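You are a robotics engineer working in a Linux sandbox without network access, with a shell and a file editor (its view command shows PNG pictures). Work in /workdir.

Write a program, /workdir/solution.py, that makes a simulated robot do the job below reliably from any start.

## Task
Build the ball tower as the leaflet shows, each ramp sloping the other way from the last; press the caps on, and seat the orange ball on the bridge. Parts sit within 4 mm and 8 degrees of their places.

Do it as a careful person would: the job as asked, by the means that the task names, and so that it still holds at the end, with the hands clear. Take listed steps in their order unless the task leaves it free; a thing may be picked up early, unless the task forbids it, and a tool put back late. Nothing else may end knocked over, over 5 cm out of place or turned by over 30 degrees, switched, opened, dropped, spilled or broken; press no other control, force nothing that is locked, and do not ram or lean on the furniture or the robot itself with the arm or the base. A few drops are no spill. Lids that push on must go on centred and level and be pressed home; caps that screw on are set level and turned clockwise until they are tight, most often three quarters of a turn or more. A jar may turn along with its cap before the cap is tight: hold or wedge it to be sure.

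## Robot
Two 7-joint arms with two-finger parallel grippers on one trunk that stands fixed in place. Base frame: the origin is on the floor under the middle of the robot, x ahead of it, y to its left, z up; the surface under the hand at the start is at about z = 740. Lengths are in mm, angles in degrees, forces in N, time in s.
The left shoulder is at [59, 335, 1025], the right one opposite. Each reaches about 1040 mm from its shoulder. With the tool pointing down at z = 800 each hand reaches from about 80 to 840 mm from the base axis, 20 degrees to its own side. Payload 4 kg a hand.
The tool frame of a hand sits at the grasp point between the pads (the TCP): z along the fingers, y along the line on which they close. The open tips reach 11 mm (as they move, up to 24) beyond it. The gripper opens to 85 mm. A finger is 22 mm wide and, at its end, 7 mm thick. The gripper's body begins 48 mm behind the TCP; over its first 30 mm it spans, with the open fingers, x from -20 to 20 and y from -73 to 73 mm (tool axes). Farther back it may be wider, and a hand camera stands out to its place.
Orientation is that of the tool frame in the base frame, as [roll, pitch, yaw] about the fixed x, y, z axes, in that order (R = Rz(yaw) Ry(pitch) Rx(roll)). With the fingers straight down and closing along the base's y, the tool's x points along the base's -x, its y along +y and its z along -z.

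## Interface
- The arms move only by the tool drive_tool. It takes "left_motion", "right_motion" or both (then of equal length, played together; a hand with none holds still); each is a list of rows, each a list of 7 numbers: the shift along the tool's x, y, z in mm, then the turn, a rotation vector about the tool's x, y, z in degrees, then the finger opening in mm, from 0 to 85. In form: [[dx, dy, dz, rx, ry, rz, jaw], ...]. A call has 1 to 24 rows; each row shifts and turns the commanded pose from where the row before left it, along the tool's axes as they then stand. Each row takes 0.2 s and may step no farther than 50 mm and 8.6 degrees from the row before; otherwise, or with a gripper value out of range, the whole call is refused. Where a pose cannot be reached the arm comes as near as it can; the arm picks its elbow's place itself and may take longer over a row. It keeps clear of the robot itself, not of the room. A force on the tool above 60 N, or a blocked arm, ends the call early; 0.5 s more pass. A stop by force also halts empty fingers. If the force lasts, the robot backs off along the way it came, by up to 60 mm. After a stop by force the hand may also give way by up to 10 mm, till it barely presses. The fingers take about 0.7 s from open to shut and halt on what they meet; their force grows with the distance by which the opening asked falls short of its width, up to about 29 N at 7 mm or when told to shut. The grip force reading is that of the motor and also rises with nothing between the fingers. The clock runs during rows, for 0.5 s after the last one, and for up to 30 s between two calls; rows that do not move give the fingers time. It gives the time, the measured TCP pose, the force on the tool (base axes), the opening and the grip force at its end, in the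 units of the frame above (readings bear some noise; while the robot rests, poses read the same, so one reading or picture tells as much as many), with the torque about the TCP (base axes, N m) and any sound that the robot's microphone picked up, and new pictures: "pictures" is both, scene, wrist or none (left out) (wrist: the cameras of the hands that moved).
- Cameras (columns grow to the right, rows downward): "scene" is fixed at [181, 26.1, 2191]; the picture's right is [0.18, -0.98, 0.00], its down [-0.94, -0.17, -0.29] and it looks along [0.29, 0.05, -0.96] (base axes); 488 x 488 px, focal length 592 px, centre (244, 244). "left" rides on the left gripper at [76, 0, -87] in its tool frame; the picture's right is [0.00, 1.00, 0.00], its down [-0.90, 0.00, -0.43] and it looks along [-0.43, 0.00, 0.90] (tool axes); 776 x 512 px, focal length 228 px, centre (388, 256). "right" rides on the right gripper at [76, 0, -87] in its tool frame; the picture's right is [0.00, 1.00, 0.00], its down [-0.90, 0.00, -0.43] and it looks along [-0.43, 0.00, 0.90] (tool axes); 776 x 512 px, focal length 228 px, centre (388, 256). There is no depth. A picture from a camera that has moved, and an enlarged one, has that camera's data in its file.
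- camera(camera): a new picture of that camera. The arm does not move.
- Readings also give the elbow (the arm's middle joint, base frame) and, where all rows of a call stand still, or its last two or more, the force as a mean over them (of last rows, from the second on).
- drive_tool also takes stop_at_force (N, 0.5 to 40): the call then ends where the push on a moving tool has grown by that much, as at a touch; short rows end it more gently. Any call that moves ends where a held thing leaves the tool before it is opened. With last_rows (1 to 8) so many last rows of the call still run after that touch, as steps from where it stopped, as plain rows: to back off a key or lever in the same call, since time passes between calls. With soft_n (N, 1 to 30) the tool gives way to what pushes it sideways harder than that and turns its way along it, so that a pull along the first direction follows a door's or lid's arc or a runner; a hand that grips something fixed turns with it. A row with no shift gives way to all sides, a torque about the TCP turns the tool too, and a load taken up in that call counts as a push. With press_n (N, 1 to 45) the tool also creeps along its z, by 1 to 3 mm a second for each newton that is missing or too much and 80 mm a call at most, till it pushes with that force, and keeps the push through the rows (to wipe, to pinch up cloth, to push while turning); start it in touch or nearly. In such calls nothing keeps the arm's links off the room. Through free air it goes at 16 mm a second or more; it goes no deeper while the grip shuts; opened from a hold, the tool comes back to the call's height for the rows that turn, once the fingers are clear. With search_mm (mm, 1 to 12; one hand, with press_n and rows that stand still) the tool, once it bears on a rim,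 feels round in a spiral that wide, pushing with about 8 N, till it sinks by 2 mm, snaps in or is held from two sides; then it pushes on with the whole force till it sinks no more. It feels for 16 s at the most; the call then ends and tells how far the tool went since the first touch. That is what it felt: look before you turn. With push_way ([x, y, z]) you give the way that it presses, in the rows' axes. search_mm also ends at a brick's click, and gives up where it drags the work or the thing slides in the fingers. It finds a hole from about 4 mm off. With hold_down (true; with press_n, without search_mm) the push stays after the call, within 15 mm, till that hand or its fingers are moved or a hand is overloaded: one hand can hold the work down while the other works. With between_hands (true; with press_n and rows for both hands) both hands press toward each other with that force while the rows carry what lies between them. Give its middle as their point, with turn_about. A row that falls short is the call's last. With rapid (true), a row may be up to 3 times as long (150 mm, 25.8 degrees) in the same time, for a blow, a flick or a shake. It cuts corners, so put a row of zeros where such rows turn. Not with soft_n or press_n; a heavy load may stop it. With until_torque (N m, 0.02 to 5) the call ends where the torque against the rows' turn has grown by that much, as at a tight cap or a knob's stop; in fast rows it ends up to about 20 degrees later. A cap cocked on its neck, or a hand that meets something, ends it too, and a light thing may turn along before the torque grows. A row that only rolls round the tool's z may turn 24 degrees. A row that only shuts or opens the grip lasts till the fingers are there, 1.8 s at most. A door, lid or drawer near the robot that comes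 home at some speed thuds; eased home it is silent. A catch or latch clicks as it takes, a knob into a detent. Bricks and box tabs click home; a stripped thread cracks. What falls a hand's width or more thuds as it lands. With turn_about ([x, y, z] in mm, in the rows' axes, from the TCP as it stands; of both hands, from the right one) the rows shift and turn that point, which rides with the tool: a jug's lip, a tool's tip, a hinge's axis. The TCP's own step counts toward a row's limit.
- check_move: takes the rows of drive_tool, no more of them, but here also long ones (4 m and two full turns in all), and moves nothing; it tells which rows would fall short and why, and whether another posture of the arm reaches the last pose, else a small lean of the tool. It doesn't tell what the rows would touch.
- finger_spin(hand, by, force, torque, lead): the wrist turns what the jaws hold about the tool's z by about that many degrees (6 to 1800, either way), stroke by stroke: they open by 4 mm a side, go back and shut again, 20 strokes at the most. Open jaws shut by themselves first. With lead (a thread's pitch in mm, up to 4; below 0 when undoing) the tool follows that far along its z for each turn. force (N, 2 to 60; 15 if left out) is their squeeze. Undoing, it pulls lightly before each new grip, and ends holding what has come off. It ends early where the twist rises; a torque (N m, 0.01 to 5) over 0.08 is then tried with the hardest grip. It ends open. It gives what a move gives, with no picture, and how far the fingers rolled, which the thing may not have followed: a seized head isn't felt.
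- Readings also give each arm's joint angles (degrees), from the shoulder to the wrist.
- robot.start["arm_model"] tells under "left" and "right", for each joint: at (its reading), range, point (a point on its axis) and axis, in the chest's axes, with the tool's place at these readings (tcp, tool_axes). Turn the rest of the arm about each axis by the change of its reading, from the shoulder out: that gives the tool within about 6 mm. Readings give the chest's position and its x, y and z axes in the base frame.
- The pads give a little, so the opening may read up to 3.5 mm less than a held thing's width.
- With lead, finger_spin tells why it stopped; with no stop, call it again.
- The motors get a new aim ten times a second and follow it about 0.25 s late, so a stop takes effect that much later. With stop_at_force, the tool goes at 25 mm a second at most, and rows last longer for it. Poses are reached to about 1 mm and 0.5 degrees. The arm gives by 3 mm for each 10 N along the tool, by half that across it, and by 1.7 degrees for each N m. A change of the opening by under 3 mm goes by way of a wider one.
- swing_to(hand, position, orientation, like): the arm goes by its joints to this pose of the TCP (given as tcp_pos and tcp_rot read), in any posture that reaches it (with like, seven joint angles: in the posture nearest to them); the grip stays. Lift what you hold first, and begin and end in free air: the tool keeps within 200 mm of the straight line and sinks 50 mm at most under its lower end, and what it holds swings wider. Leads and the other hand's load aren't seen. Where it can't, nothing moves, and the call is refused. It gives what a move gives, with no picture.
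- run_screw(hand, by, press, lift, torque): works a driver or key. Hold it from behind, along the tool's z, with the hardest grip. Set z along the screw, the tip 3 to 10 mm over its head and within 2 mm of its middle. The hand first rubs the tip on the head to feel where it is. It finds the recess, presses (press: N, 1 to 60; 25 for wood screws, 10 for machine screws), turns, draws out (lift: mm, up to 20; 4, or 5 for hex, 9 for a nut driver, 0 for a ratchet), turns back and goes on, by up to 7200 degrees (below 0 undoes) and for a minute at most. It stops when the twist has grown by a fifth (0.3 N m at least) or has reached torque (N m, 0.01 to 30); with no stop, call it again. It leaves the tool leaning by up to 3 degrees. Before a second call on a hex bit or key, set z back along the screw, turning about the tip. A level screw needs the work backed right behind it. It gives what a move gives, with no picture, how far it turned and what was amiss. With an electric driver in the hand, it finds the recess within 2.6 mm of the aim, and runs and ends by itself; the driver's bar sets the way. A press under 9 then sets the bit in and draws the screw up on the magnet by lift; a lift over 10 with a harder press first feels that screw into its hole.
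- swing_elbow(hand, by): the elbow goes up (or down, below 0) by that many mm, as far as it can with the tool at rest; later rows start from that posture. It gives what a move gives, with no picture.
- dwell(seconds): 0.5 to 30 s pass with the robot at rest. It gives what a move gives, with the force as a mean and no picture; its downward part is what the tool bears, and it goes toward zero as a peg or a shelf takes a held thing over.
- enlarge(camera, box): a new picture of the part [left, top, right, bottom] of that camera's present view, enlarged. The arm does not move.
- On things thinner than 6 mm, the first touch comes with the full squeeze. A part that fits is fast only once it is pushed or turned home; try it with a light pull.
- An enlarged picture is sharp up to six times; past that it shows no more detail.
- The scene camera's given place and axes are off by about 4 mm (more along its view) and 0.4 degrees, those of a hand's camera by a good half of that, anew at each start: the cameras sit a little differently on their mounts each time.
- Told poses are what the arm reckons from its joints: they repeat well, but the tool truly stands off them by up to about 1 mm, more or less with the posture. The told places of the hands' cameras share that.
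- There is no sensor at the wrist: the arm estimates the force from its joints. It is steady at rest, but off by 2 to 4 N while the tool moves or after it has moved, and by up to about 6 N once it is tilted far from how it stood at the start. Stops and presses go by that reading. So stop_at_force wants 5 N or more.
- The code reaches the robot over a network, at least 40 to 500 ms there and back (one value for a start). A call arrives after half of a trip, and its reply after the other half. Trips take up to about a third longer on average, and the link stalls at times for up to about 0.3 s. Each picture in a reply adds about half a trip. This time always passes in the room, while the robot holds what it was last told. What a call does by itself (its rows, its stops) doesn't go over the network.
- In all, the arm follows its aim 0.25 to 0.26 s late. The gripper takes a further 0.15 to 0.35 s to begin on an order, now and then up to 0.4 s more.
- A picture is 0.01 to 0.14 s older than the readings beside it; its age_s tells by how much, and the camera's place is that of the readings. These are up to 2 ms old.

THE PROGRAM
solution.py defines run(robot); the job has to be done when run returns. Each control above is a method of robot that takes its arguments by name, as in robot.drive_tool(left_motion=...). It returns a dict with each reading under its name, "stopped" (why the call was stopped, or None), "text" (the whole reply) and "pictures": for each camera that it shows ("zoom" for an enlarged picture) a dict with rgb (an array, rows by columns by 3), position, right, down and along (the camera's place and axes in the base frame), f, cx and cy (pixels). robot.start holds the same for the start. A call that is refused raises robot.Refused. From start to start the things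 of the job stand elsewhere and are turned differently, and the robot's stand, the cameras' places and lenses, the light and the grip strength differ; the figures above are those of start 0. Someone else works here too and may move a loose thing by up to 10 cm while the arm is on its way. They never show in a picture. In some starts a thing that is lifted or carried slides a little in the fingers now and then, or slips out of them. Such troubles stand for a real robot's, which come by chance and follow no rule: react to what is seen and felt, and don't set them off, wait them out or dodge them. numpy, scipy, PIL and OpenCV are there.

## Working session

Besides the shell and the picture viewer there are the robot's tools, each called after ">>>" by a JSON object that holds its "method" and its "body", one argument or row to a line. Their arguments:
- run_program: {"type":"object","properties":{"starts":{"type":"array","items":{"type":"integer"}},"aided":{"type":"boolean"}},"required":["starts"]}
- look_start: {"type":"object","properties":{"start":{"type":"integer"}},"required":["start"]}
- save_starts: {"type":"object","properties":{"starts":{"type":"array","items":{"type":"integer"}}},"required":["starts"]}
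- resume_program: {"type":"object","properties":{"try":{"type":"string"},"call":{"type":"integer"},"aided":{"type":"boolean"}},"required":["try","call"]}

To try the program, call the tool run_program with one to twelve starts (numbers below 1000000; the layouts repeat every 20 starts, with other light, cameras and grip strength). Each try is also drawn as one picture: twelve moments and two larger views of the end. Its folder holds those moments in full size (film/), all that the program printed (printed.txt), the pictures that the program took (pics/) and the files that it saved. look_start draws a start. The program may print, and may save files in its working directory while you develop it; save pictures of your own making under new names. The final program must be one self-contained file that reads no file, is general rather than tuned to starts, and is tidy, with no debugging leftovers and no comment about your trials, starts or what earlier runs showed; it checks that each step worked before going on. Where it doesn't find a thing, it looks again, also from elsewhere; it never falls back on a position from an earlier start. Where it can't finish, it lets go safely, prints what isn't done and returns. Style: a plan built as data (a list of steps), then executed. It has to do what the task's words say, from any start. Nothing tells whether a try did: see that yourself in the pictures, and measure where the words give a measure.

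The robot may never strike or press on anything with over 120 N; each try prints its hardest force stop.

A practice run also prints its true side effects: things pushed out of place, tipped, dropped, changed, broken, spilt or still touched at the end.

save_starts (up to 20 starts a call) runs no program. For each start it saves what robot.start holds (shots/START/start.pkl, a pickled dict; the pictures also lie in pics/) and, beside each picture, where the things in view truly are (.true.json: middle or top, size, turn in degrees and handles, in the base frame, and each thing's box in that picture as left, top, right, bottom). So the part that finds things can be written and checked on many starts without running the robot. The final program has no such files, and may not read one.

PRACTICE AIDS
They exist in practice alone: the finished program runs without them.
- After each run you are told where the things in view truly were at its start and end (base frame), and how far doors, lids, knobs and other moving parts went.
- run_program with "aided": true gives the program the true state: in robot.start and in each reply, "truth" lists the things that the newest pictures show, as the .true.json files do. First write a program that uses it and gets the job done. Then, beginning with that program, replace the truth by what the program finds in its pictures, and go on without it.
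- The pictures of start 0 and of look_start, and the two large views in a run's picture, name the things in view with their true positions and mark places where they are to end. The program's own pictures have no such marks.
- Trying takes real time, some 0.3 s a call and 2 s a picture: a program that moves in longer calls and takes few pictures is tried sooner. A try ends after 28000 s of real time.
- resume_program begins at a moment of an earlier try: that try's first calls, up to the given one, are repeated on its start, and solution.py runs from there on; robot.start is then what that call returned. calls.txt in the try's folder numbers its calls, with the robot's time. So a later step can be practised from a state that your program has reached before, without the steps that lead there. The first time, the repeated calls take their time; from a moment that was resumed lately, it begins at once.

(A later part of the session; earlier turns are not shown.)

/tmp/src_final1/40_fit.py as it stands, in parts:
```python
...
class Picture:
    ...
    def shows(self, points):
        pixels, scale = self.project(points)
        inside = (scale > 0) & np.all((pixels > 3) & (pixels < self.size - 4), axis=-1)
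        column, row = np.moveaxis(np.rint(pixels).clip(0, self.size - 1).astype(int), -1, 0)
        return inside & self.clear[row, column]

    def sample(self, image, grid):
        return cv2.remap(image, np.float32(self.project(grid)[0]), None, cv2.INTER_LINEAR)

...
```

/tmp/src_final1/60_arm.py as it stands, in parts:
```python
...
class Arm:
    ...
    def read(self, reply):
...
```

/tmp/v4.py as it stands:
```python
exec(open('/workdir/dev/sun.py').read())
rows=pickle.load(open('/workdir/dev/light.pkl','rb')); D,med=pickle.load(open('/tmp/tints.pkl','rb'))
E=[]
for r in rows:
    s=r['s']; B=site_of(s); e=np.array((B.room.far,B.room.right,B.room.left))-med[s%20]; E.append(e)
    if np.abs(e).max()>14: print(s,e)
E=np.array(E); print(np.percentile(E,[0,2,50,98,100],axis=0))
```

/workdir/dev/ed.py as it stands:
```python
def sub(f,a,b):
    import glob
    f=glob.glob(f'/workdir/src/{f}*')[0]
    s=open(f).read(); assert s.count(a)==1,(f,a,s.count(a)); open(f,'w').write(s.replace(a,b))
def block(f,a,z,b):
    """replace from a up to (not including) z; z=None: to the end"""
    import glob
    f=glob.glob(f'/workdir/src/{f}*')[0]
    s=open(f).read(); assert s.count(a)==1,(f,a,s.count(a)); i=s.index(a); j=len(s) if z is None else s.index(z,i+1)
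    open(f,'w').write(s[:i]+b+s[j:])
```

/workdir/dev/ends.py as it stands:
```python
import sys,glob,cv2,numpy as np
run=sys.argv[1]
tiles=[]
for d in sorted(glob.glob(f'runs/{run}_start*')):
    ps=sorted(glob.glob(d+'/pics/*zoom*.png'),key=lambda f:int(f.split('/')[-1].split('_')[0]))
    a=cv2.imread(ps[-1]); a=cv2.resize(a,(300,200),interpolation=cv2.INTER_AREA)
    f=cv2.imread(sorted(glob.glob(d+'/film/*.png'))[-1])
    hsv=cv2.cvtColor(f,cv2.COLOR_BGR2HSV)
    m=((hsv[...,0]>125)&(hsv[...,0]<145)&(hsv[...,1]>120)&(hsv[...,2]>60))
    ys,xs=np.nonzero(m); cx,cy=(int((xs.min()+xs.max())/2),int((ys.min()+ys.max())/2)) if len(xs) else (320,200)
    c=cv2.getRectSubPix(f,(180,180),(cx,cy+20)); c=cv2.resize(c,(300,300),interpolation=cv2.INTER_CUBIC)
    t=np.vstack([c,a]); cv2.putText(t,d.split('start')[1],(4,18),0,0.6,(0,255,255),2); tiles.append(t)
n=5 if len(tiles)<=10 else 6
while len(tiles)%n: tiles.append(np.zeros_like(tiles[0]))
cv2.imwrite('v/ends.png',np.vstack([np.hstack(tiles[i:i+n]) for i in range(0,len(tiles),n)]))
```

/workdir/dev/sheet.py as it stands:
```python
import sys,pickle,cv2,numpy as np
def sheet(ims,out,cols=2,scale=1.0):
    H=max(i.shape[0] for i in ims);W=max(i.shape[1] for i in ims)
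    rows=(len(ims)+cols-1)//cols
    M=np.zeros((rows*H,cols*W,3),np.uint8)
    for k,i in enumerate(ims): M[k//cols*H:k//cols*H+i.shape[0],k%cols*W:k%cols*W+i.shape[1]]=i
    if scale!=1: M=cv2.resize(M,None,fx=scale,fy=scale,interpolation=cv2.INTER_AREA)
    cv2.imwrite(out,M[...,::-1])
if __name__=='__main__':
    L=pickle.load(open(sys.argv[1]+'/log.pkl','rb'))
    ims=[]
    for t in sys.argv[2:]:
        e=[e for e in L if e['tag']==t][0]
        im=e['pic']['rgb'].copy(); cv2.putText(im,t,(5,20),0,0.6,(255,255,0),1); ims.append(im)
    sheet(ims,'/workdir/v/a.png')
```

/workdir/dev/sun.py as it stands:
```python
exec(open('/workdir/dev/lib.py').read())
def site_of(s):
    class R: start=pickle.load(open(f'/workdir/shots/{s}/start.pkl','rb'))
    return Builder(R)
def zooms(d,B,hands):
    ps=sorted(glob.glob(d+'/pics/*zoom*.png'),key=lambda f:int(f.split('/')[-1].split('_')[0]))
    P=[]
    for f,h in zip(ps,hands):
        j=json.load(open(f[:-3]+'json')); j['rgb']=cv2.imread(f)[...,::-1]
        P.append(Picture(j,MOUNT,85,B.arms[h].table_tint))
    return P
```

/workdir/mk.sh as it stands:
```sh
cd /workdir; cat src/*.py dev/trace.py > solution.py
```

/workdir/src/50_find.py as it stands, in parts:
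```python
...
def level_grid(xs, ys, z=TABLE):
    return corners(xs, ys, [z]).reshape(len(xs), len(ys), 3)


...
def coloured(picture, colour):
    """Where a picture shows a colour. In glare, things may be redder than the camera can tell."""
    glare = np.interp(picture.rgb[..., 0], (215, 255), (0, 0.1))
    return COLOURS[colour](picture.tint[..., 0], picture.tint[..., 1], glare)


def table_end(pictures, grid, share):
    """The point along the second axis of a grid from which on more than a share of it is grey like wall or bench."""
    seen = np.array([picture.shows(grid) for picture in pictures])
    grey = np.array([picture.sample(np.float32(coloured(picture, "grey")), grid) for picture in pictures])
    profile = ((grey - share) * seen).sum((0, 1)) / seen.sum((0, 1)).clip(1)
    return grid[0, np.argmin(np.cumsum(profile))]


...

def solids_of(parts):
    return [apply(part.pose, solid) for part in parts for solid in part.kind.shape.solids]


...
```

```bash
cd /workdir && python3 - <<'E'
exec(open('/workdir/dev/ed.py').read())
block('50','def table_end(','def solids_of(','''def table_end(pictures, grid):
    """The point along the second axis of a grid at which the table gives way to a grey wall or bench."""
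    seen = np.array([picture.shows(grid) for picture in pictures])
    grey = np.array([picture.sample(np.float32(coloured(picture, "grey")), grid) for picture in pictures])
    profile = ((grey - 0.5) * seen).sum((0, 1)) / seen.sum((0, 1)).clip(1)
    return grid[0, np.argmin(np.cumsum(profile))]


def find_table(left_picture, right_picture):
    """The table's far x, right y and left y."""
    xs, ys, strip = np.arange(260, 700, 8), np.arange(250, 1000, 4), np.arange(30, 300, 8)
    left = table_end([left_picture], level_grid(xs, ys))[1]
    right = table_end([right_picture], level_grid(xs, -ys))[1]
    beside_leaflet = level_grid(np.arange(700, 1200, 4), np.r_[right + strip, left - strip]).swapaxes(0, 1)
    return table_end([left_picture, right_picture], beside_leaflet)[0], right, left


''')
E
python3 /tmp/v4.py
```

```text
1 [28. -4. -8.]
11 [16.  0. -6.]
100 [  2.  -6. -16.]
103 [30.  2. -4.]
104 [ 0. -4. 16.]
111 [16.  0.  2.]
112 [36.  0. 12.]
113 [36. -4.  0.]
118 [20.  0. -4.]
123 [42.  2.  4.]
131 [16.  4. -2.]
134 [-16.  -2.   0.]
311 [20.  0. -2.]
323 [-34.  -2.   0.]
331 [28.  0. 10.]
344 [-16.   4.   4.]
351 [28.  4. 14.]
354 [-28.  -2.   0.]
358 [20.  4. 12.]
382 [16.  4.  8.]
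398 [20.  0. -4.]
[[-34.    -8.   -16.  ]
 [-15.56  -7.56 -10.  ]
 [  2.     0.     0.  ]
 [ 29.56   5.56  12.  ]
 [ 42.    12.    16.  ]]
```

```bash
cd /workdir && sh mk.sh && python3 dev/lint.py
```

```text
shadows shift z
shadows shift x
shadows upright z
shadows upright x
shadows circle z
shadows add_peg z
shadows add_peg x
shadows base_shape z
shadows base_shape x
shadows add_end_blocks x
shadows ramp_shape z
shadows ramp_shape x
shadows bridge_shape z
shadows catch_shape x
shadows slab spans
shadows drum x
shadows beam_bulk x
shadows finger_solids z
shadows finger_solids x
shadows level_grid z
shadows hints z
shadows recognise x
shadows route z
shadows upright_grasps x
shadows fallen_grasps x
shadows grasps_of x
shadows _plain x
shadows trace x
shadows ring z
shadows plate z
shadows plate x
shadows lathe z
shadows on_floor x
shadows skin spans
shadows __init__ table_tint
shadows obstacles z
shadows obstacles x
shadows way_up z
shadows choices z
shadows wooden_holds x
shadows pictures_from z
shadows overview x
shadows get_to_know x
shadows look_again x
```

>>> {"method": "run_program", "body": {
  "starts": [123464,339,371,345,332,385,375,394,304],
  "aided": true
}}

```text
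start 123464: the program ran to its end; ended at 1011 s after 420 calls; force stops 0; side effects: none; picture: runs/037_start123464/film.png
truly, at the start (base frame, mm): tower base middle [557.0, 115.0, 755.0], turned -90.0 degrees; run-out middle [416.0, 112.0, 754.0], turned -112.0 degrees; catch pad middle [829.0, -162.0, 749.0], turned -95.0 degrees; yellow pillar middle [468.0, -85.0, 764.0], turned 60.0 degrees; yellow pillar middle [805.0, -240.0, 764.0], turned 101.0 degrees; tower ramp middle [492.0, 465.0, 759.0], turned 84.0 degrees; blue pillar middle [534.0, -164.0, 760.0], turned 133.0 degrees; red pillar middle [565.0, -359.0, 753.0], turned -63.0 degrees; tower ramp middle [371.0, -305.0, 759.0], turned -25.0 degrees; blue pillar middle [418.0, -157.0, 760.0], turned -159.0 degrees; red pillar middle [720.0, -227.0, 753.0], turned -123.0 degrees; tower ramp middle [574.0, 456.0, 759.0], turned -91.0 degrees; blue pillar middle [721.0, 143.0, 760.0], turned -178.0 degrees; red pillar middle [701.0, 81.0, 753.0], turned 137.0 degrees; tower ramp middle [613.0, -182.0, 759.0], turned 103.0 degrees; blue pillar middle [480.0, -160.0, 760.0], turned -49.0 degrees
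truly, at the end (base frame, mm): tower base middle [557.0, 115.0, 755.0], turned -90.0 degrees; run-out middle [577.0, 154.0, 774.0], turned 58.0 degrees; catch pad middle [529.0, 78.0, 769.0], turned -122.0 degrees; yellow pillar middle [602.0, 230.0, 784.0], turned 60.0 degrees; yellow pillar middle [602.0, 1.0, 784.0], turned 100.0 degrees; tower ramp middle [602.0, 116.0, 904.0], turned -90.0 degrees; blue pillar middle [602.0, 231.0, 919.0], turned 135.0 degrees; red pillar middle [602.0, 230.0, 970.0], turned -19.0 degrees; tower ramp middle [603.0, 115.0, 948.0], turned 90.0 degrees; blue pillar middle [602.0, 230.0, 832.0], turned -156.0 degrees; red pillar middle [603.0, 1.0, 926.0], turned -104.0 degrees; tower ramp middle [602.0, 115.0, 817.0], turned -90.0 degrees; blue pillar middle [603.0, 0.0, 963.0], turned -132.0 degrees; red pillar middle [603.0, 0.0, 839.0], turned 124.0 degrees; tower ramp middle [602.0, 116.0, 861.0], turned 90.0 degrees; blue pillar middle [602.0, 1.0, 875.0], turned -49.0 degrees
Setback: the left arm stopped: stopped in row 18 (left hand): the held thing left the tool; the commanded pose is now the measured one.
The tower stands, with its caps on and the ball on the bridge.

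start 339: the program ran to its end; ended at 925 s after 371 calls; force stops 0; side effects: none; picture: runs/037_start339/film.png
truly, at the start (base frame, mm): tower base middle [396.0, 217.0, 755.0], turned -30.0 degrees; run-out middle [685.0, 259.0, 754.0], turned 54.0 degrees; catch pad middle [691.0, 44.0, 749.0], turned 75.0 degrees; yellow pillar middle [628.0, -162.0, 764.0], turned -1.0 degrees; yellow pillar middle [321.0, -188.0, 764.0], turned -11.0 degrees; tower ramp middle [518.0, 572.0, 759.0], turned -91.0 degrees; blue pillar middle [403.0, -152.0, 760.0], turned -112.0 degrees; red pillar middle [653.0, 117.0, 753.0], turned -100.0 degrees; tower ramp middle [520.0, -125.0, 759.0], turned -93.0 degrees; blue pillar middle [686.0, -42.0, 760.0], turned 33.0 degrees; red pillar middle [573.0, -265.0, 753.0], turned -158.0 degrees; tower ramp middle [640.0, 518.0, 759.0], turned -66.0 degrees; blue pillar middle [604.0, 104.0, 760.0], turned 102.0 degrees; red pillar middle [696.0, -191.0, 753.0], turned -148.0 degrees; tower ramp middle [572.0, -100.0, 759.0], turned 90.0 degrees; blue pillar middle [765.0, -126.0, 760.0], turned -110.0 degrees
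truly, at the end (base frame, mm): tower base middle [396.0, 217.0, 755.0], turned -30.0 degrees; run-out middle [373.0, 254.0, 774.0], turned 118.0 degrees; catch pad middle [416.0, 174.0, 769.0], turned -62.0 degrees; yellow pillar middle [319.0, 313.0, 784.0], turned 61.0 degrees; tower ramp middle [419.0, 256.0, 948.0], turned 150.0 degrees; blue pillar middle [519.0, 199.0, 875.0], turned -111.0 degrees; red pillar middle [519.0, 199.0, 839.0], turned -101.0 degrees; tower ramp middle [419.0, 256.0, 817.0], turned -30.0 degrees; blue pillar middle [319.0, 313.0, 919.0], turned 48.0 degrees; red pillar middle [319.0, 314.0, 970.0], turned -144.0 degrees; tower ramp middle [419.0, 256.0, 904.0], turned -30.0 degrees; blue pillar middle [320.0, 313.0, 832.0], turned 103.0 degrees; red pillar middle [319.0, 313.0, 882.0], turned -117.0 degrees; tower ramp middle [419.0, 256.0, 861.0], turned 150.0 degrees; blue pillar middle [518.0, 198.0, 963.0], turned -98.0 degrees; red pillar middle [518.0, 198.0, 926.0], turned 69.0 degrees
Setback: the red pillar is not where it was.
The tower stands, with its caps on and the ball on the bridge.

start 371: the program ran to its end; ended at 977 s after 409 calls; force stops 0; side effects: none; picture: runs/037_start371/film.png
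truly, at the start (base frame, mm): tower base middle [596.0, 187.0, 755.0], turned -91.0 degrees; run-out middle [451.0, 226.0, 754.0], turned -90.0 degrees; catch pad middle [735.0, 73.0, 749.0], turned 178.0 degrees; yellow pillar middle [696.0, -156.0, 764.0], turned 70.0 degrees; yellow pillar middle [677.0, -22.0, 764.0], turned 38.0 degrees; tower ramp middle [399.0, 450.0, 759.0], turned 21.0 degrees; blue pillar middle [748.0, -280.0, 760.0], turned 78.0 degrees; red pillar middle [677.0, -232.0, 753.0], turned -145.0 degrees; tower ramp middle [532.0, -192.0, 759.0], turned -86.0 degrees; blue pillar middle [891.0, -261.0, 760.0], turned 7.0 degrees; red pillar middle [401.0, -112.0, 753.0], turned -114.0 degrees; tower ramp middle [588.0, 482.0, 759.0], turned -83.0 degrees; blue pillar middle [764.0, 160.0, 760.0], turned 71.0 degrees; red pillar middle [382.0, 46.0, 753.0], turned 41.0 degrees; tower ramp middle [620.0, -180.0, 759.0], turned 87.0 degrees; blue pillar middle [744.0, -152.0, 760.0], turned 172.0 degrees
truly, at the end (base frame, mm): tower base middle [596.0, 187.0, 755.0], turned -91.0 degrees; run-out middle [616.0, 225.0, 774.0], turned 57.0 degrees; catch pad middle [567.0, 150.0, 769.0], turned -123.0 degrees; yellow pillar middle [638.0, 71.0, 784.0], turned 68.0 degrees; yellow pillar middle [643.0, 301.0, 784.0], turned 111.0 degrees; tower ramp middle [640.0, 186.0, 861.0], turned 89.0 degrees; blue pillar middle [638.0, 71.0, 963.0], turned 78.0 degrees; red pillar middle [638.0, 71.0, 926.0], turned -147.0 degrees; tower ramp middle [640.0, 186.0, 904.0], turned -91.0 degrees; blue pillar middle [642.0, 301.0, 919.0], turned 63.0 degrees; red pillar middle [638.0, 71.0, 839.0], turned -129.0 degrees; tower ramp middle [640.0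, 186.0, 817.0], turned -91.0 degrees; blue pillar middle [643.0, 301.0, 832.0], turned 85.0 degrees; red pillar middle [642.0, 301.0, 882.0], turned 40.0 degrees; tower ramp middle [640.0, 186.0, 948.0], turned 89.0 degrees; blue pillar middle [638.0, 71.0, 875.0], turned 173.0 degrees
Setback: the run-out is not where it was.
The tower stands, with its caps on and the ball on the bridge.

start 345: the program ran to its end; ended at 846 s after 397 calls; force stops 0; side effects: none; picture: runs/037_start345/film.png
truly, at the start (base frame, mm): tower base middle [557.0, 15.0, 755.0], turned -90.0 degrees; run-out middle [686.0, -23.0, 754.0], turned 89.0 degrees; catch pad middle [869.0, -323.0, 749.0], turned -86.0 degrees; yellow pillar middle [436.0, 71.0, 764.0], turned -125.0 degrees; yellow pillar middle [730.0, -319.0, 764.0], turned 64.0 degrees; tower ramp middle [515.0, 359.0, 759.0], turned -91.0 degrees; blue pillar middle [357.0, -223.0, 760.0], turned -87.0 degrees; red pillar middle [458.0, -485.0, 753.0], turned 170.0 degrees; tower ramp middle [482.0, -307.0, 759.0], turned -93.0 degrees; blue pillar middle [722.0, -157.0, 760.0], turned 141.0 degrees; red pillar middle [596.0, -515.0, 753.0], turned 52.0 degrees; tower ramp middle [581.0, 318.0, 759.0], turned -88.0 degrees; blue pillar middle [747.0, -243.0, 760.0], turned 50.0 degrees; red pillar middle [790.0, -328.0, 753.0], turned -22.0 degrees; tower ramp middle [619.0, -309.0, 759.0], turned 120.0 degrees; blue pillar middle [647.0, -505.0, 760.0], turned 163.0 degrees
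truly, at the end (base frame, mm): tower base middle [557.0, 15.0, 755.0], turned -90.0 degrees; run-out middle [578.0, 54.0, 774.0], turned 58.0 degrees; catch pad middle [530.0, -23.0, 769.0], turned -122.0 degrees; yellow pillar middle [602.0, 130.0, 784.0], turned -141.0 degrees; yellow pillar middle [602.0, -100.0, 784.0], turned 64.0 degrees; tower ramp middle [602.0, 14.0, 904.0], turned -90.0 degrees; blue pillar middle [602.0, 129.0, 832.0], turned -86.0 degrees; red pillar middle [601.0, -101.0, 926.0], turned -174.0 degrees; tower ramp middle [601.0, 14.0, 948.0], turned 90.0 degrees; blue pillar middle [601.0, 129.0, 919.0], turned 141.0 degrees; red pillar middle [602.0, -101.0, 839.0], turned 52.0 degrees; tower ramp middle [602.0, 15.0, 817.0], turned -90.0 degrees; blue pillar middle [601.0, -101.0, 963.0], turned 50.0 degrees; red pillar middle [602.0, 129.0, 882.0], turned -7.0 degrees; tower ramp middle [602.0, 14.0, 861.0], turned 90.0 degrees; blue pillar middle [602.0, -101.0, 875.0], turned 163.0 degrees
Setback: the fingers did not get hold of the blue pillar.
The tower stands, with its caps on and the ball on the bridge.

start 332: the program ran to its end; ended at 907 s after 401 calls; force stops 0; side effects: none; picture: runs/037_start332/film.png
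truly, at the start (base frame, mm): tower base middle [449.0, 114.0, 755.0], turned 110.0 degrees; run-out middle [707.0, 157.0, 754.0], turned 76.0 degrees; catch pad middle [637.0, 1.0, 749.0], turned -71.0 degrees; yellow pillar middle [775.0, -267.0, 764.0], turned -47.0 degrees; yellow pillar middle [885.0, -110.0, 764.0], turned 38.0 degrees; tower ramp middle [439.0, 462.0, 759.0], turned -53.0 degrees; blue pillar middle [835.0, -136.0, 760.0], turned -70.0 degrees; red pillar middle [437.0, -99.0, 753.0], turned -88.0 degrees; tower ramp middle [409.0, -258.0, 759.0], turned 133.0 degrees; blue pillar middle [679.0, -283.0, 760.0], turned 97.0 degrees; red pillar middle [659.0, -79.0, 753.0], turned -127.0 degrees; tower ramp middle [593.0, 441.0, 759.0], turned -90.0 degrees; blue pillar middle [757.0, -123.0, 760.0], turned 7.0 degrees; red pillar middle [675.0, -331.0, 753.0], turned -11.0 degrees; tower ramp middle [579.0, -245.0, 759.0], turned 93.0 degrees; blue pillar middle [729.0, -360.0, 760.0], turned -115.0 degrees
truly, at the end (base frame, mm): tower base middle [449.0, 114.0, 755.0], turned 110.0 degrees; run-out middle [443.0, 70.0, 774.0], turned -102.0 degrees; catch pad middle [462.0, 158.0, 769.0], turned 78.0 degrees; yellow pillar middle [445.0, -10.0, 784.0], turned 18.0 degrees; yellow pillar middle [368.0, 207.0, 784.0], turned 127.0 degrees; tower ramp middle [407.0, 98.0, 948.0], turned -71.0 degrees; blue pillar middle [369.0, 207.0, 963.0], turned -66.0 degrees; red pillar middle [369.0, 207.0, 839.0], turned -100.0 degrees; tower ramp middle [407.0, 98.0, 904.0], turned 110.0 degrees; blue pillar middle [445.0, -10.0, 832.0], turned 102.0 degrees; red pillar middle [446.0, -10.0, 882.0], turned -150.0 degrees; tower ramp middle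 [407.0, 99.0, 861.0], turned -71.0 degrees; blue pillar middle [446.0, -10.0, 919.0], turned 28.0 degrees; red pillar middle [446.0, -10.0, 970.0], turned -8.0 degrees; tower ramp middle [407.0, 99.0, 817.0], turned 110.0 degrees; blue pillar middle [369.0, 207.0, 875.0], turned -95.0 degrees
Setback: the right arm stopped: stopped in row 17 (right hand): the held thing left the tool; the commanded pose is now the measured one.
The tower stands, with its caps on and the ball on the bridge.

start 385: the program ran to its end; ended at 855 s after 396 calls; force stops 0; side effects: none; picture: runs/037_start385/film.png
truly, at the start (base frame, mm): tower base middle [557.0, 15.0, 755.0], turned -90.0 degrees; run-out middle [686.0, -23.0, 754.0], turned 89.0 degrees; catch pad middle [869.0, -323.0, 749.0], turned -86.0 degrees; yellow pillar middle [436.0, 71.0, 764.0], turned -125.0 degrees; yellow pillar middle [730.0, -319.0, 764.0], turned 64.0 degrees; tower ramp middle [515.0, 359.0, 759.0], turned -91.0 degrees; blue pillar middle [357.0, -223.0, 760.0], turned -87.0 degrees; red pillar middle [458.0, -485.0, 753.0], turned 170.0 degrees; tower ramp middle [482.0, -307.0, 759.0], turned -93.0 degrees; blue pillar middle [722.0, -157.0, 760.0], turned 141.0 degrees; red pillar middle [596.0, -515.0, 753.0], turned 52.0 degrees; tower ramp middle [581.0, 318.0, 759.0], turned -88.0 degrees; blue pillar middle [747.0, -243.0, 760.0], turned 50.0 degrees; red pillar middle [790.0, -328.0, 753.0], turned -22.0 degrees; tower ramp middle [619.0, -309.0, 759.0], turned 120.0 degrees; blue pillar middle [647.0, -505.0, 760.0], turned 163.0 degrees
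truly, at the end (base frame, mm): tower base middle [557.0, 15.0, 755.0], turned -90.0 degrees; run-out middle [576.0, 53.0, 774.0], turned 58.0 degrees; catch pad middle [529.0, -23.0, 769.0], turned -122.0 degrees; yellow pillar middle [602.0, 131.0, 784.0], turned -140.0 degrees; yellow pillar middle [602.0, -99.0, 784.0], turned 65.0 degrees; tower ramp middle [603.0, 16.0, 904.0], turned -90.0 degrees; blue pillar middle [602.0, 131.0, 832.0], turned -86.0 degrees; red pillar middle [603.0, -99.0, 926.0], turned -176.0 degrees; tower ramp middle [602.0, 16.0, 948.0], turned 90.0 degrees; blue pillar middle [602.0, 131.0, 919.0], turned 141.0 degrees; red pillar middle [602.0, -99.0, 839.0], turned 49.0 degrees; tower ramp middle [602.0, 16.0, 817.0], turned -90.0 degrees; blue pillar middle [603.0, -99.0, 963.0], turned 51.0 degrees; red pillar middle [602.0, 131.0, 882.0], turned -8.0 degrees; tower ramp middle [602.0, 16.0, 861.0], turned 90.0 degrees; blue pillar middle [603.0, -99.0, 875.0], turned 167.0 degrees
Setback: the left arm stopped: stopped in row 1 (left hand): the held thing left the tool; the commanded pose is now the measured one.
The tower stands, with its caps on and the ball on the bridge.

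start 375: the program ran to its end; ended at 1108 s after 439 calls; force stops 0; side effects: none; picture: runs/037_start375/film.png
truly, at the start (base frame, mm): tower base middle [524.0, 6.0, 755.0], turned -93.0 degrees; run-out middle [695.0, 52.0, 754.0], turned -165.0 degrees; catch pad middle [852.0, -334.0, 749.0], turned -59.0 degrees; yellow pillar middle [384.0, -300.0, 764.0], turned -33.0 degrees; yellow pillar middle [712.0, -299.0, 764.0], turned -104.0 degrees; tower ramp middle [433.0, 336.0, 759.0], turned 52.0 degrees; blue pillar middle [454.0, -301.0, 760.0], turned 83.0 degrees; red pillar middle [672.0, -32.0, 753.0], turned 128.0 degrees; tower ramp middle [513.0, -296.0, 759.0], turned -93.0 degrees; blue pillar middle [795.0, -476.0, 760.0], turned 99.0 degrees; red pillar middle [716.0, -90.0, 753.0], turned -155.0 degrees; tower ramp middle [581.0, 340.0, 759.0], turned -90.0 degrees; blue pillar middle [761.0, -397.0, 760.0], turned 17.0 degrees; red pillar middle [657.0, -231.0, 753.0], turned -111.0 degrees; tower ramp middle [604.0, -312.0, 759.0], turned 92.0 degrees; blue pillar middle [659.0, -297.0, 760.0], turned 141.0 degrees
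truly, at the end (base frame, mm): tower base middle [524.0, 6.0, 755.0], turned -93.0 degrees; run-out middle [546.0, 43.0, 774.0], turned 55.0 degrees; catch pad middle [494.0, -30.0, 769.0], turned -125.0 degrees; yellow pillar middle [562.0, -111.0, 784.0], turned -36.0 degrees; yellow pillar middle [576.0, 119.0, 784.0], turned -77.0 degrees; tower ramp middle [569.0, 4.0, 948.0], turned 87.0 degrees; blue pillar middle [576.0, 119.0, 919.0], turned 96.0 degrees; red pillar middle [575.0, 119.0, 882.0], turned 109.0 degrees; tower ramp middle [569.0, 4.0, 861.0], turned 87.0 degrees; blue pillar middle [562.0, -110.0, 963.0], turned 112.0 degrees; red pillar middle [562.0, -111.0, 926.0], turned -145.0 degrees; tower ramp middle [569.0, 4.0, 817.0], turned -93.0 degrees; blue pillar middle [575.0, 119.0, 832.0], turned 30.0 degrees; red pillar middle [562.0, -111.0, 839.0], turned -113.0 degrees; tower ramp middle [569.0, 4.0, 904.0], turned -93.0 degrees; blue pillar middle [562.0, -110.0, 875.0], turned 137.0 degrees
The tower stands, with its caps on and the ball on the bridge.

start 394: the program ran to its end; ended at 745 s after 333 calls; force stops 0; side effects: none; picture: runs/037_start394/film.png
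truly, at the start (base frame, mm): tower base middle [490.0, -95.0, 755.0], turned -170.0 degrees; run-out middle [697.0, -34.0, 754.0], turned 90.0 degrees; catch pad middle [716.0, -195.0, 749.0], turned -80.0 degrees; yellow pillar middle [518.0, -268.0, 764.0], turned 147.0 degrees; yellow pillar middle [705.0, -462.0, 764.0], turned -40.0 degrees; tower ramp middle [371.0, 185.0, 759.0], turned -84.0 degrees; blue pillar middle [733.0, -318.0, 760.0], turned -86.0 degrees; red pillar middle [671.0, -396.0, 753.0], turned 105.0 degrees; tower ramp middle [381.0, -408.0, 759.0], turned -78.0 degrees; blue pillar middle [769.0, -503.0, 760.0], turned 122.0 degrees; red pillar middle [672.0, -324.0, 753.0], turned 45.0 degrees; tower ramp middle [498.0, 260.0, 759.0], turned -105.0 degrees; blue pillar middle [593.0, -229.0, 760.0], turned -20.0 degrees; red pillar middle [610.0, -274.0, 753.0], turned 110.0 degrees; tower ramp middle [579.0, -447.0, 759.0], turned 88.0 degrees; blue pillar middle [521.0, -356.0, 760.0], turned 35.0 degrees
truly, at the end (base frame, mm): tower base middle [490.0, -95.0, 755.0], turned -170.0 degrees; run-out middle [531.0, -108.0, 774.0], turned -22.0 degrees; catch pad middle [448.0, -75.0, 769.0], turned 158.0 degrees; yellow pillar middle [611.0, -120.0, 784.0], turned 141.0 degrees; yellow pillar middle [385.0, -159.0, 784.0], turned -29.0 degrees; tower ramp middle [498.0, -139.0, 817.0], turned -170.0 degrees; blue pillar middle [611.0, -120.0, 919.0], turned -62.0 degrees; red pillar middle [384.0, -159.0, 926.0], turned 113.0 degrees; tower ramp middle [497.0, -139.0, 948.0], turned 10.0 degrees; blue pillar middle [384.0, -159.0, 963.0], turned 133.0 degrees; red pillar middle [611.0, -120.0, 882.0], turned 40.0 degrees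; tower ramp middle [498.0, -140.0, 904.0], turned -170.0 degrees; blue pillar middle [611.0, -120.0, 832.0], turned -24.0 degrees; red pillar middle [384.0, -159.0, 839.0], turned 106.0 degrees; tower ramp middle [498.0, -140.0, 861.0], turned 10.0 degrees; blue pillar middle [384.0, -159.0, 875.0], turned 45.0 degrees
The tower stands, with its caps on and the ball on the bridge.

start 304: the program ran to its end; ended at 966 s after 410 calls; force stops 0; side effects: none; picture: runs/037_start304/film.png
truly, at the start (base frame, mm): tower base middle [557.0, 115.0, 755.0], turned -90.0 degrees; run-out middle [416.0, 112.0, 754.0], turned -112.0 degrees; catch pad middle [829.0, -162.0, 749.0], turned -95.0 degrees; yellow pillar middle [468.0, -86.0, 764.0], turned 60.0 degrees; yellow pillar middle [805.0, -241.0, 764.0], turned 101.0 degrees; tower ramp middle [493.0, 464.0, 759.0], turned 84.0 degrees; blue pillar middle [534.0, -164.0, 760.0], turned 133.0 degrees; red pillar middle [565.0, -359.0, 753.0], turned -63.0 degrees; tower ramp middle [371.0, -305.0, 759.0], turned -25.0 degrees; blue pillar middle [418.0, -158.0, 760.0], turned -159.0 degrees; red pillar middle [720.0, -227.0, 753.0], turned -123.0 degrees; tower ramp middle [574.0, 456.0, 759.0], turned -91.0 degrees; blue pillar middle [721.0, 142.0, 760.0], turned -178.0 degrees; red pillar middle [701.0, 80.0, 753.0], turned 137.0 degrees; tower ramp middle [613.0, -183.0, 759.0], turned 103.0 degrees; blue pillar middle [479.0, -160.0, 760.0], turned -49.0 degrees
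truly, at the end (base frame, mm): tower base middle [557.0, 115.0, 755.0], turned -90.0 degrees; run-out middle [577.0, 153.0, 774.0], turned 58.0 degrees; catch pad middle [530.0, 78.0, 769.0], turned -122.0 degrees; yellow pillar middle [602.0, 230.0, 784.0], turned 60.0 degrees; yellow pillar middle [602.0, 0.0, 784.0], turned 100.0 degrees; tower ramp middle [602.0, 114.0, 904.0], turned -90.0 degrees; blue pillar middle [602.0, 229.0, 919.0], turned 135.0 degrees; red pillar middle [602.0, 229.0, 970.0], turned -32.0 degrees; tower ramp middle [602.0, 114.0, 948.0], turned 90.0 degrees; blue pillar middle [601.0, 230.0, 832.0], turned -159.0 degrees; red pillar middle [602.0, -1.0, 926.0], turned -106.0 degrees; tower ramp middle [602.0, 115.0, 817.0], turned -90.0 degrees; blue pillar middle [602.0, -1.0, 963.0], turned -133.0 degrees; red pillar middle [602.0, 0.0, 839.0], turned 123.0 degrees; tower ramp middle [602.0, 115.0, 861.0], turned 90.0 degrees; blue pillar middle [603.0, 0.0, 875.0], turned -50.0 degrees
Setback: the cap is not where it was.
The tower stands, with its caps on and the ball on the bridge.
```

```bash
cd /workdir && python3 dev/ends.py 037; ls runs/037_start345; cat dev/ps.py | head -30; grep -n "Setback" -B14 runs/037_start345/printed.txt | cut -c1-200 | head -60
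```

```text
calls.txt
d046.pkl
d062.pkl
d077.pkl
d091.pkl
d106.pkl
d121.pkl
d136.pkl
d167.pkl
d177.pkl
d192.pkl
d207.pkl
d222.pkl
d236.pkl
d252.pkl
d267.pkl
d281.pkl
d295.pkl
d309.pkl
d323.pkl
d338.pkl
d352.pkl
d371.pkl
d391.pkl
film
film.png
p001.jpg
p002.jpg
p003.jpg
p004.jpg
p005.jpg
p006.jpg
p007.jpg
p008.jpg
p009.jpg
p010.jpg
p011.jpg
p012.jpg
p013.jpg
p014.jpg
p015.jpg
p016.jpg
p017.jpg
p018.jpg
p019.jpg
p020.jpg
p021.jpg
p022.jpg
p023.jpg
p024.jpg
p025.jpg
p026.jpg
p027.jpg
p028.jpg
p029.jpg
p030.jpg
p031.jpg
p032.jpg
p033.jpg
p034.jpg
p035.jpg
p036.jpg
p037.jpg
p038.jpg
p039.jpg
p040.jpg
p041.jpg
p042.jpg
p043.jpg
p044.jpg
p045.jpg
p046.jpg
p047.jpg
p048.jpg
p049.jpg
p050.jpg
p051.jpg
p052.jpg
p053.jpg
p054.jpg
p055.jpg
p056.jpg
p057.jpg
p058.jpg
p059.jpg
p060.jpg
p061.jpg
p062.jpg
p063.jpg
p064.jpg
p065.jpg
p066.jpg
p067.jpg
p068.jpg
p069.jpg
p070.jpg
p071.jpg
pics
printed.txt
solution.py
trace.txt
truth.pkl
import sys,glob,cv2
sys.path.insert(0,'/workdir/dev')
from sheet import sheet
d=glob.glob(f'/workdir/runs/{sys.argv[1]}*')[0]; ims=[]
for k in sys.argv[2:]:
    im=cv2.imread(f'{d}/p{int(k):03d}.jpg')[...,::-1].copy(); cv2.putText(im,'p'+k,(5,25),0,0.9,(255,255,0),2); ims.append(im)
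n=len(ims); sheet(ims,'/workdir/v/a.png',cols=1 if n==1 else 2 if n<=4 else 3,scale=1 if n<=2 else .8 if n<=4 else .6)
1:Setback: the fingers did not get hold of the blue pillar.
```

View /workdir/v/ends.png

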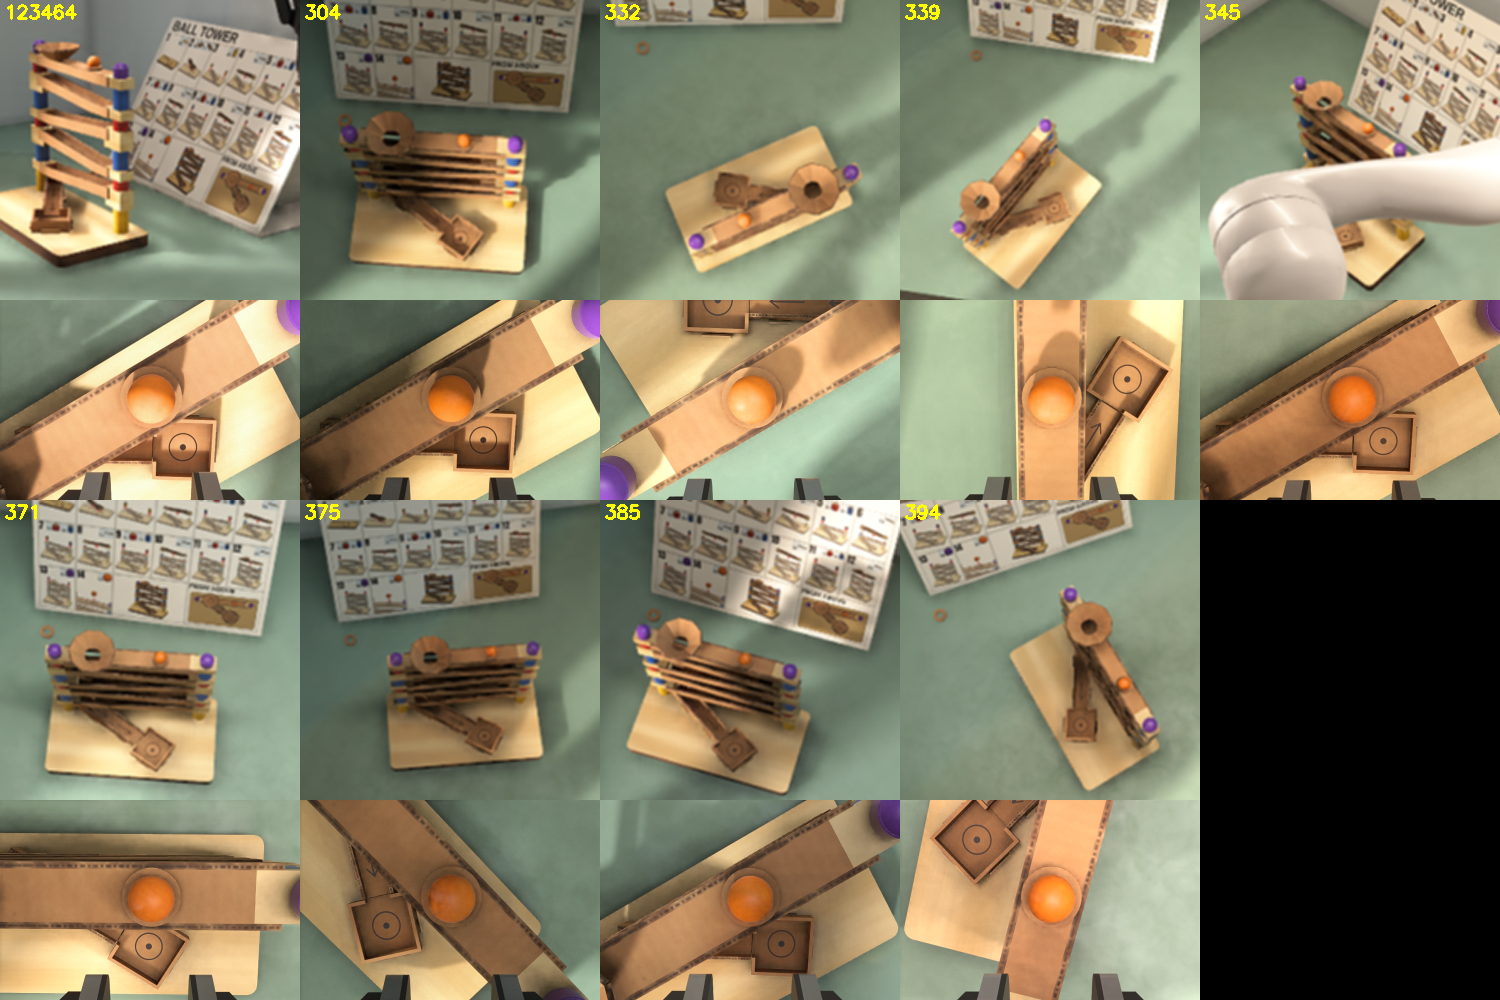

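```bash
cd /workdir && for s in 123464 339 371 332 304; do echo == $s; awk '/stock/{exit} {print}' runs/037_start$s/trace.txt | grep "find\|hint\|recog" | sed -E 's/ +/ /g' | awk '{printf "%s; ", $0}' | sed -E 's/\[[^]]*\]//g; s/find //g; s/like //g; s/match //g' | cut -c1-1300; echo; done; grep -n -i "setback\|did not" runs/037_start345/trace.txt
```

```text
== 123464
 33 c15 leaflet  0 0.64 0.90 ;  36 c15 base  -90 0.95 0.68 ;  90 c34 bridge  107 0.82 0.81 ;  92 c34 bridge  -77 0.69 0.51 ;  93 c34 bridge  -91 0.69 0.55 ;  94 c34 bridge  -95 0.66 0.56 ;  101 c34 ramp  103 0.89 0.76 ;  107 c34 ramp  84 0.87 0.84 ;  112 c34 ramp  -91 0.87 0.74 ;  116 c34 ramp  -25 0.77 0.81 ;  117 c34 ramp  89 0.72 0.48 ;  119 c34 ramp  -94 0.72 0.52 ;  121 c34 ramp  -78 0.70 0.52 ;  129 c34 run-out  -112 0.85 0.83 ;  135 c34 catch pad  -95 0.83 0.87 ;  136 c34 blue pillar  0 0.60 0.85 ;  137 c34 blue pillar  0 0.58 0.87 ;  138 c34 blue pillar  0 0.57 0.91 ;  138 c34 blue pillar  0 0.56 0.86 ;  139 c34 red pillar  0 0.60 0.86 ;  140 c34 red pillar  0 0.55 0.89 ;  140 c34 red pillar  0 0.52 0.88 ;  141 c34 red pillar  0 0.52 0.82 ;  142 c34 yellow pillar  0 0.73 0.67 ;  143 c34 yellow pillar  0 0.49 0.89 ;  144 c34 cap  0 0.82 0.83 ;  145 c34 cap  0 0.81 0.89 ;  146 c34 ball  0 0.75 0.99 ;  147 c34 loose ring  0 0.82 0.98 ;  148 c34 hint yellow pillar  0.0 0.76 ;  196 c42 recognise yellow pillar  0 0 0.97 ;  196 c42 recognise yellow pillar  0 0 0.97 ;  196 c42 recognise yellow pillar  0 0 0.97 ; 

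== 339
 38 c16 leaflet  0 0.66 0.85 ;  39 c16 base  -30 0.93 0.72 ;  97 c35 bridge  -102 0.82 0.81 ;  98 c35 bridge  -66 0.69 0.52 ;  99 c35 bridge  -92 0.68 0.55 ;  101 c35 bridge  -90 0.67 0.53 ;  106 c35 ramp  -93 0.90 0.81 ;  110 c35 ramp  90 0.89 0.78 ;  115 c35 ramp  -67 0.88 0.84 ;  121 c35 ramp  -91 0.88 0.81 ;  128 c35 ramp  90 0.73 0.59 ;  129 c35 ramp  -93 0.72 0.46 ;  132 c35 ramp  -94 0.72 0.50 ;  139 c35 run-out  54 0.86 0.89 ;  146 c35 catch pad  75 0.90 0.92 ;  148 c35 blue pillar  0 0.65 0.86 ;  148 c35 blue pillar  0 0.62 0.88 ;  149 c35 blue pillar  0 0.61 0.86 ;  149 c35 blue pillar  0 0.61 0.90 ;  150 c35 red pillar  0 0.56 0.86 ;  150 c35 red pillar  0 0.56 0.87 ;  151 c35 red pillar  0 0.54 0.90 ;  151 c35 red pillar  0 0.52 0.86 ;  152 c35 yellow pillar  0 0.69 0.64 ;  153 c35 yellow pillar  0 0.64 0.82 ;  154 c35 cap  0 0.85 0.84 ;  155 c35 cap  0 0.84 0.94 ;  156 c35 ball  0 0.71 1.00 ;  157 c35 loose ring  0 0.81 0.98 ;  158 c35 hint yellow pillar  0.0 0.72 ;  213 c42 recognise yellow pillar  0 0 0.97 ;  213 c42 recognise yellow pillar  0 0 0.97 ;  213 c42 recognise yellow pillar  0 0 0.97 ; 

== 371
 36 c18 leaflet  -5 0.69 0.88 ;  36 c18 leaflet  -5 0.65 0.69 ;  37 c18 base  -92 0.92 0.77 ;  97 c37 bridge  -97 0.82 0.85 ;  108 c37 ramp  87 0.87 0.83 ;  114 c37 ramp  -86 0.86 0.80 ;  120 c37 ramp  -83 0.85 0.80 ;  122 c37 ramp  21 0.75 0.88 ;  123 c37 ramp  -86 0.72 0.49 ;  125 c37 ramp  87 0.71 0.46 ;  129 c37 ramp  98 0.70 0.58 ;  133 c37 run-out  -90 0.92 0.88 ;  139 c37 catch pad  178 0.91 0.94 ;  140 c37 blue pillar  0 0.71 0.86 ;  140 c37 blue pillar  0 0.67 0.93 ;  141 c37 blue pillar  0 0.63 0.90 ;  141 c37 blue pillar  0 0.61 0.92 ;  142 c37 red pillar  0 0.61 0.84 ;  143 c37 red pillar  0 0.58 0.92 ;  143 c37 red pillar  0 0.55 0.92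 ;  144 c37 red pillar  0 0.55 0.87 ;  145 c37 yellow pillar  0 0.72 0.92 ;  146 c37 yellow pillar  0 0.68 0.90 ;  147 c37 cap  0 0.85 0.95 ;  148 c37 cap  0 0.84 0.93 ;  149 c37 ball  0 0.81 0.98 ;  150 c37 loose ring  0 0.75 0.97 ; 

== 332
 32 c15 leaflet  -4 0.62 0.84 ;  32 c15 leaflet  15 0.59 0.00 ;  32 c15 leaflet  15 0.59 0.00 ;  32 c15 leaflet  15 0.59 0.00 ;  34 c15 base  109 0.91 0.70 ;  92 c35 bridge  -90 0.89 0.84 ;  103 c35 ramp  93 0.90 0.80 ;  111 c35 ramp  -90 0.89 0.72 ;  117 c35 ramp  -53 0.87 0.81 ;  120 c35 ramp  134 0.77 0.84 ;  122 c35 ramp  90 0.72 0.46 ;  123 c35 ramp  -53 0.71 0.47 ;  125 c35 ramp  93 0.71 0.46 ;  128 c35 run-out  76 0.86 0.86 ;  134 c35 catch pad  -71 0.93 0.88 ;  135 c35 blue pillar  0 0.64 0.91 ;  135 c35 blue pillar  0 0.63 0.92 ;  136 c35 blue pillar  0 0.61 0.92 ;  136 c35 blue pillar  0 0.61 0.88 ;  138 c35 red pillar  0 0.60 0.87 ;  138 c35 red pillar  0 0.60 0.87 ;  138 c35 red pillar  0 0.57 0.92 ;  139 c35 red pillar  0 0.55 0.90 ;  140 c35 yellow pillar  0 0.69 0.87 ;  141 c35 yellow pillar  0 0.65 0.77 ;  142 c35 cap  0 0.86 0.92 ;  143 c35 cap  0 0.83 0.86 ;  144 c35 ball  0 0.68 0.99 ;  145 c35 loose ring  0 0.74 0.98 ; 

== 304
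 32 c15 leaflet  0 0.63 0.79 ;  32 c15 leaflet  0 0.62 0.11 ;  32 c15 leaflet  0 0.56 0.10 ;  32 c15 leaflet  0 0.54 0.47 ;  35 c15 base  -90 0.90 0.67 ;  36 c15 base  -33 0.48 0.05 ;  36 c15 base  -118 0.48 0.12 ;  92 c36 bridge  107 0.82 0.80 ;  94 c36 bridge  -77 0.69 0.53 ;  95 c36 bridge  -91 0.68 0.54 ;  95 c36 bridge  -95 0.66 0.55 ;  100 c36 ramp  103 0.88 0.77 ;  103 c36 ramp  -91 0.87 0.73 ;  106 c36 ramp  84 0.87 0.82 ;  108 c36 ramp  -25 0.77 0.84 ;  109 c36 ramp  84 0.72 0.53 ;  110 c36 ramp  89 0.72 0.47 ;  112 c36 ramp  -78 0.70 0.53 ;  118 c36 run-out  -112 0.84 0.85 ;  124 c36 catch pad  -95 0.83 0.88 ;  125 c36 blue pillar  0 0.61 0.92 ;  126 c36 blue pillar  0 0.60 0.91 ;  127 c36 blue pillar  0 0.59 0.92 ;  128 c36 blue pillar  0 0.54 0.88 ;  129 c36 red pillar  0 0.60 0.92 ;  129 c36 red pillar  0 0.59 0.83 ;  130 c36 red pillar  0 0.58 0.87 ;  131 c36 red pillar  0 0.56 0.79 ;  133 c36 yellow pillar  0 0.70 0.88 ;  133 c36 yellow pillar  0 0.51 0.91 ;  134 c36 cap  0 0.85 0.87 ;  135 c36 cap  0 0.85 0.94 ;  136 c36 ball  0 0.73 0.95 ;  137 c36 loose ring  0 0.78 1.00 ; 

95:1356 c150 TROUBLE the fingers did not get hold of the blue pillar 
```

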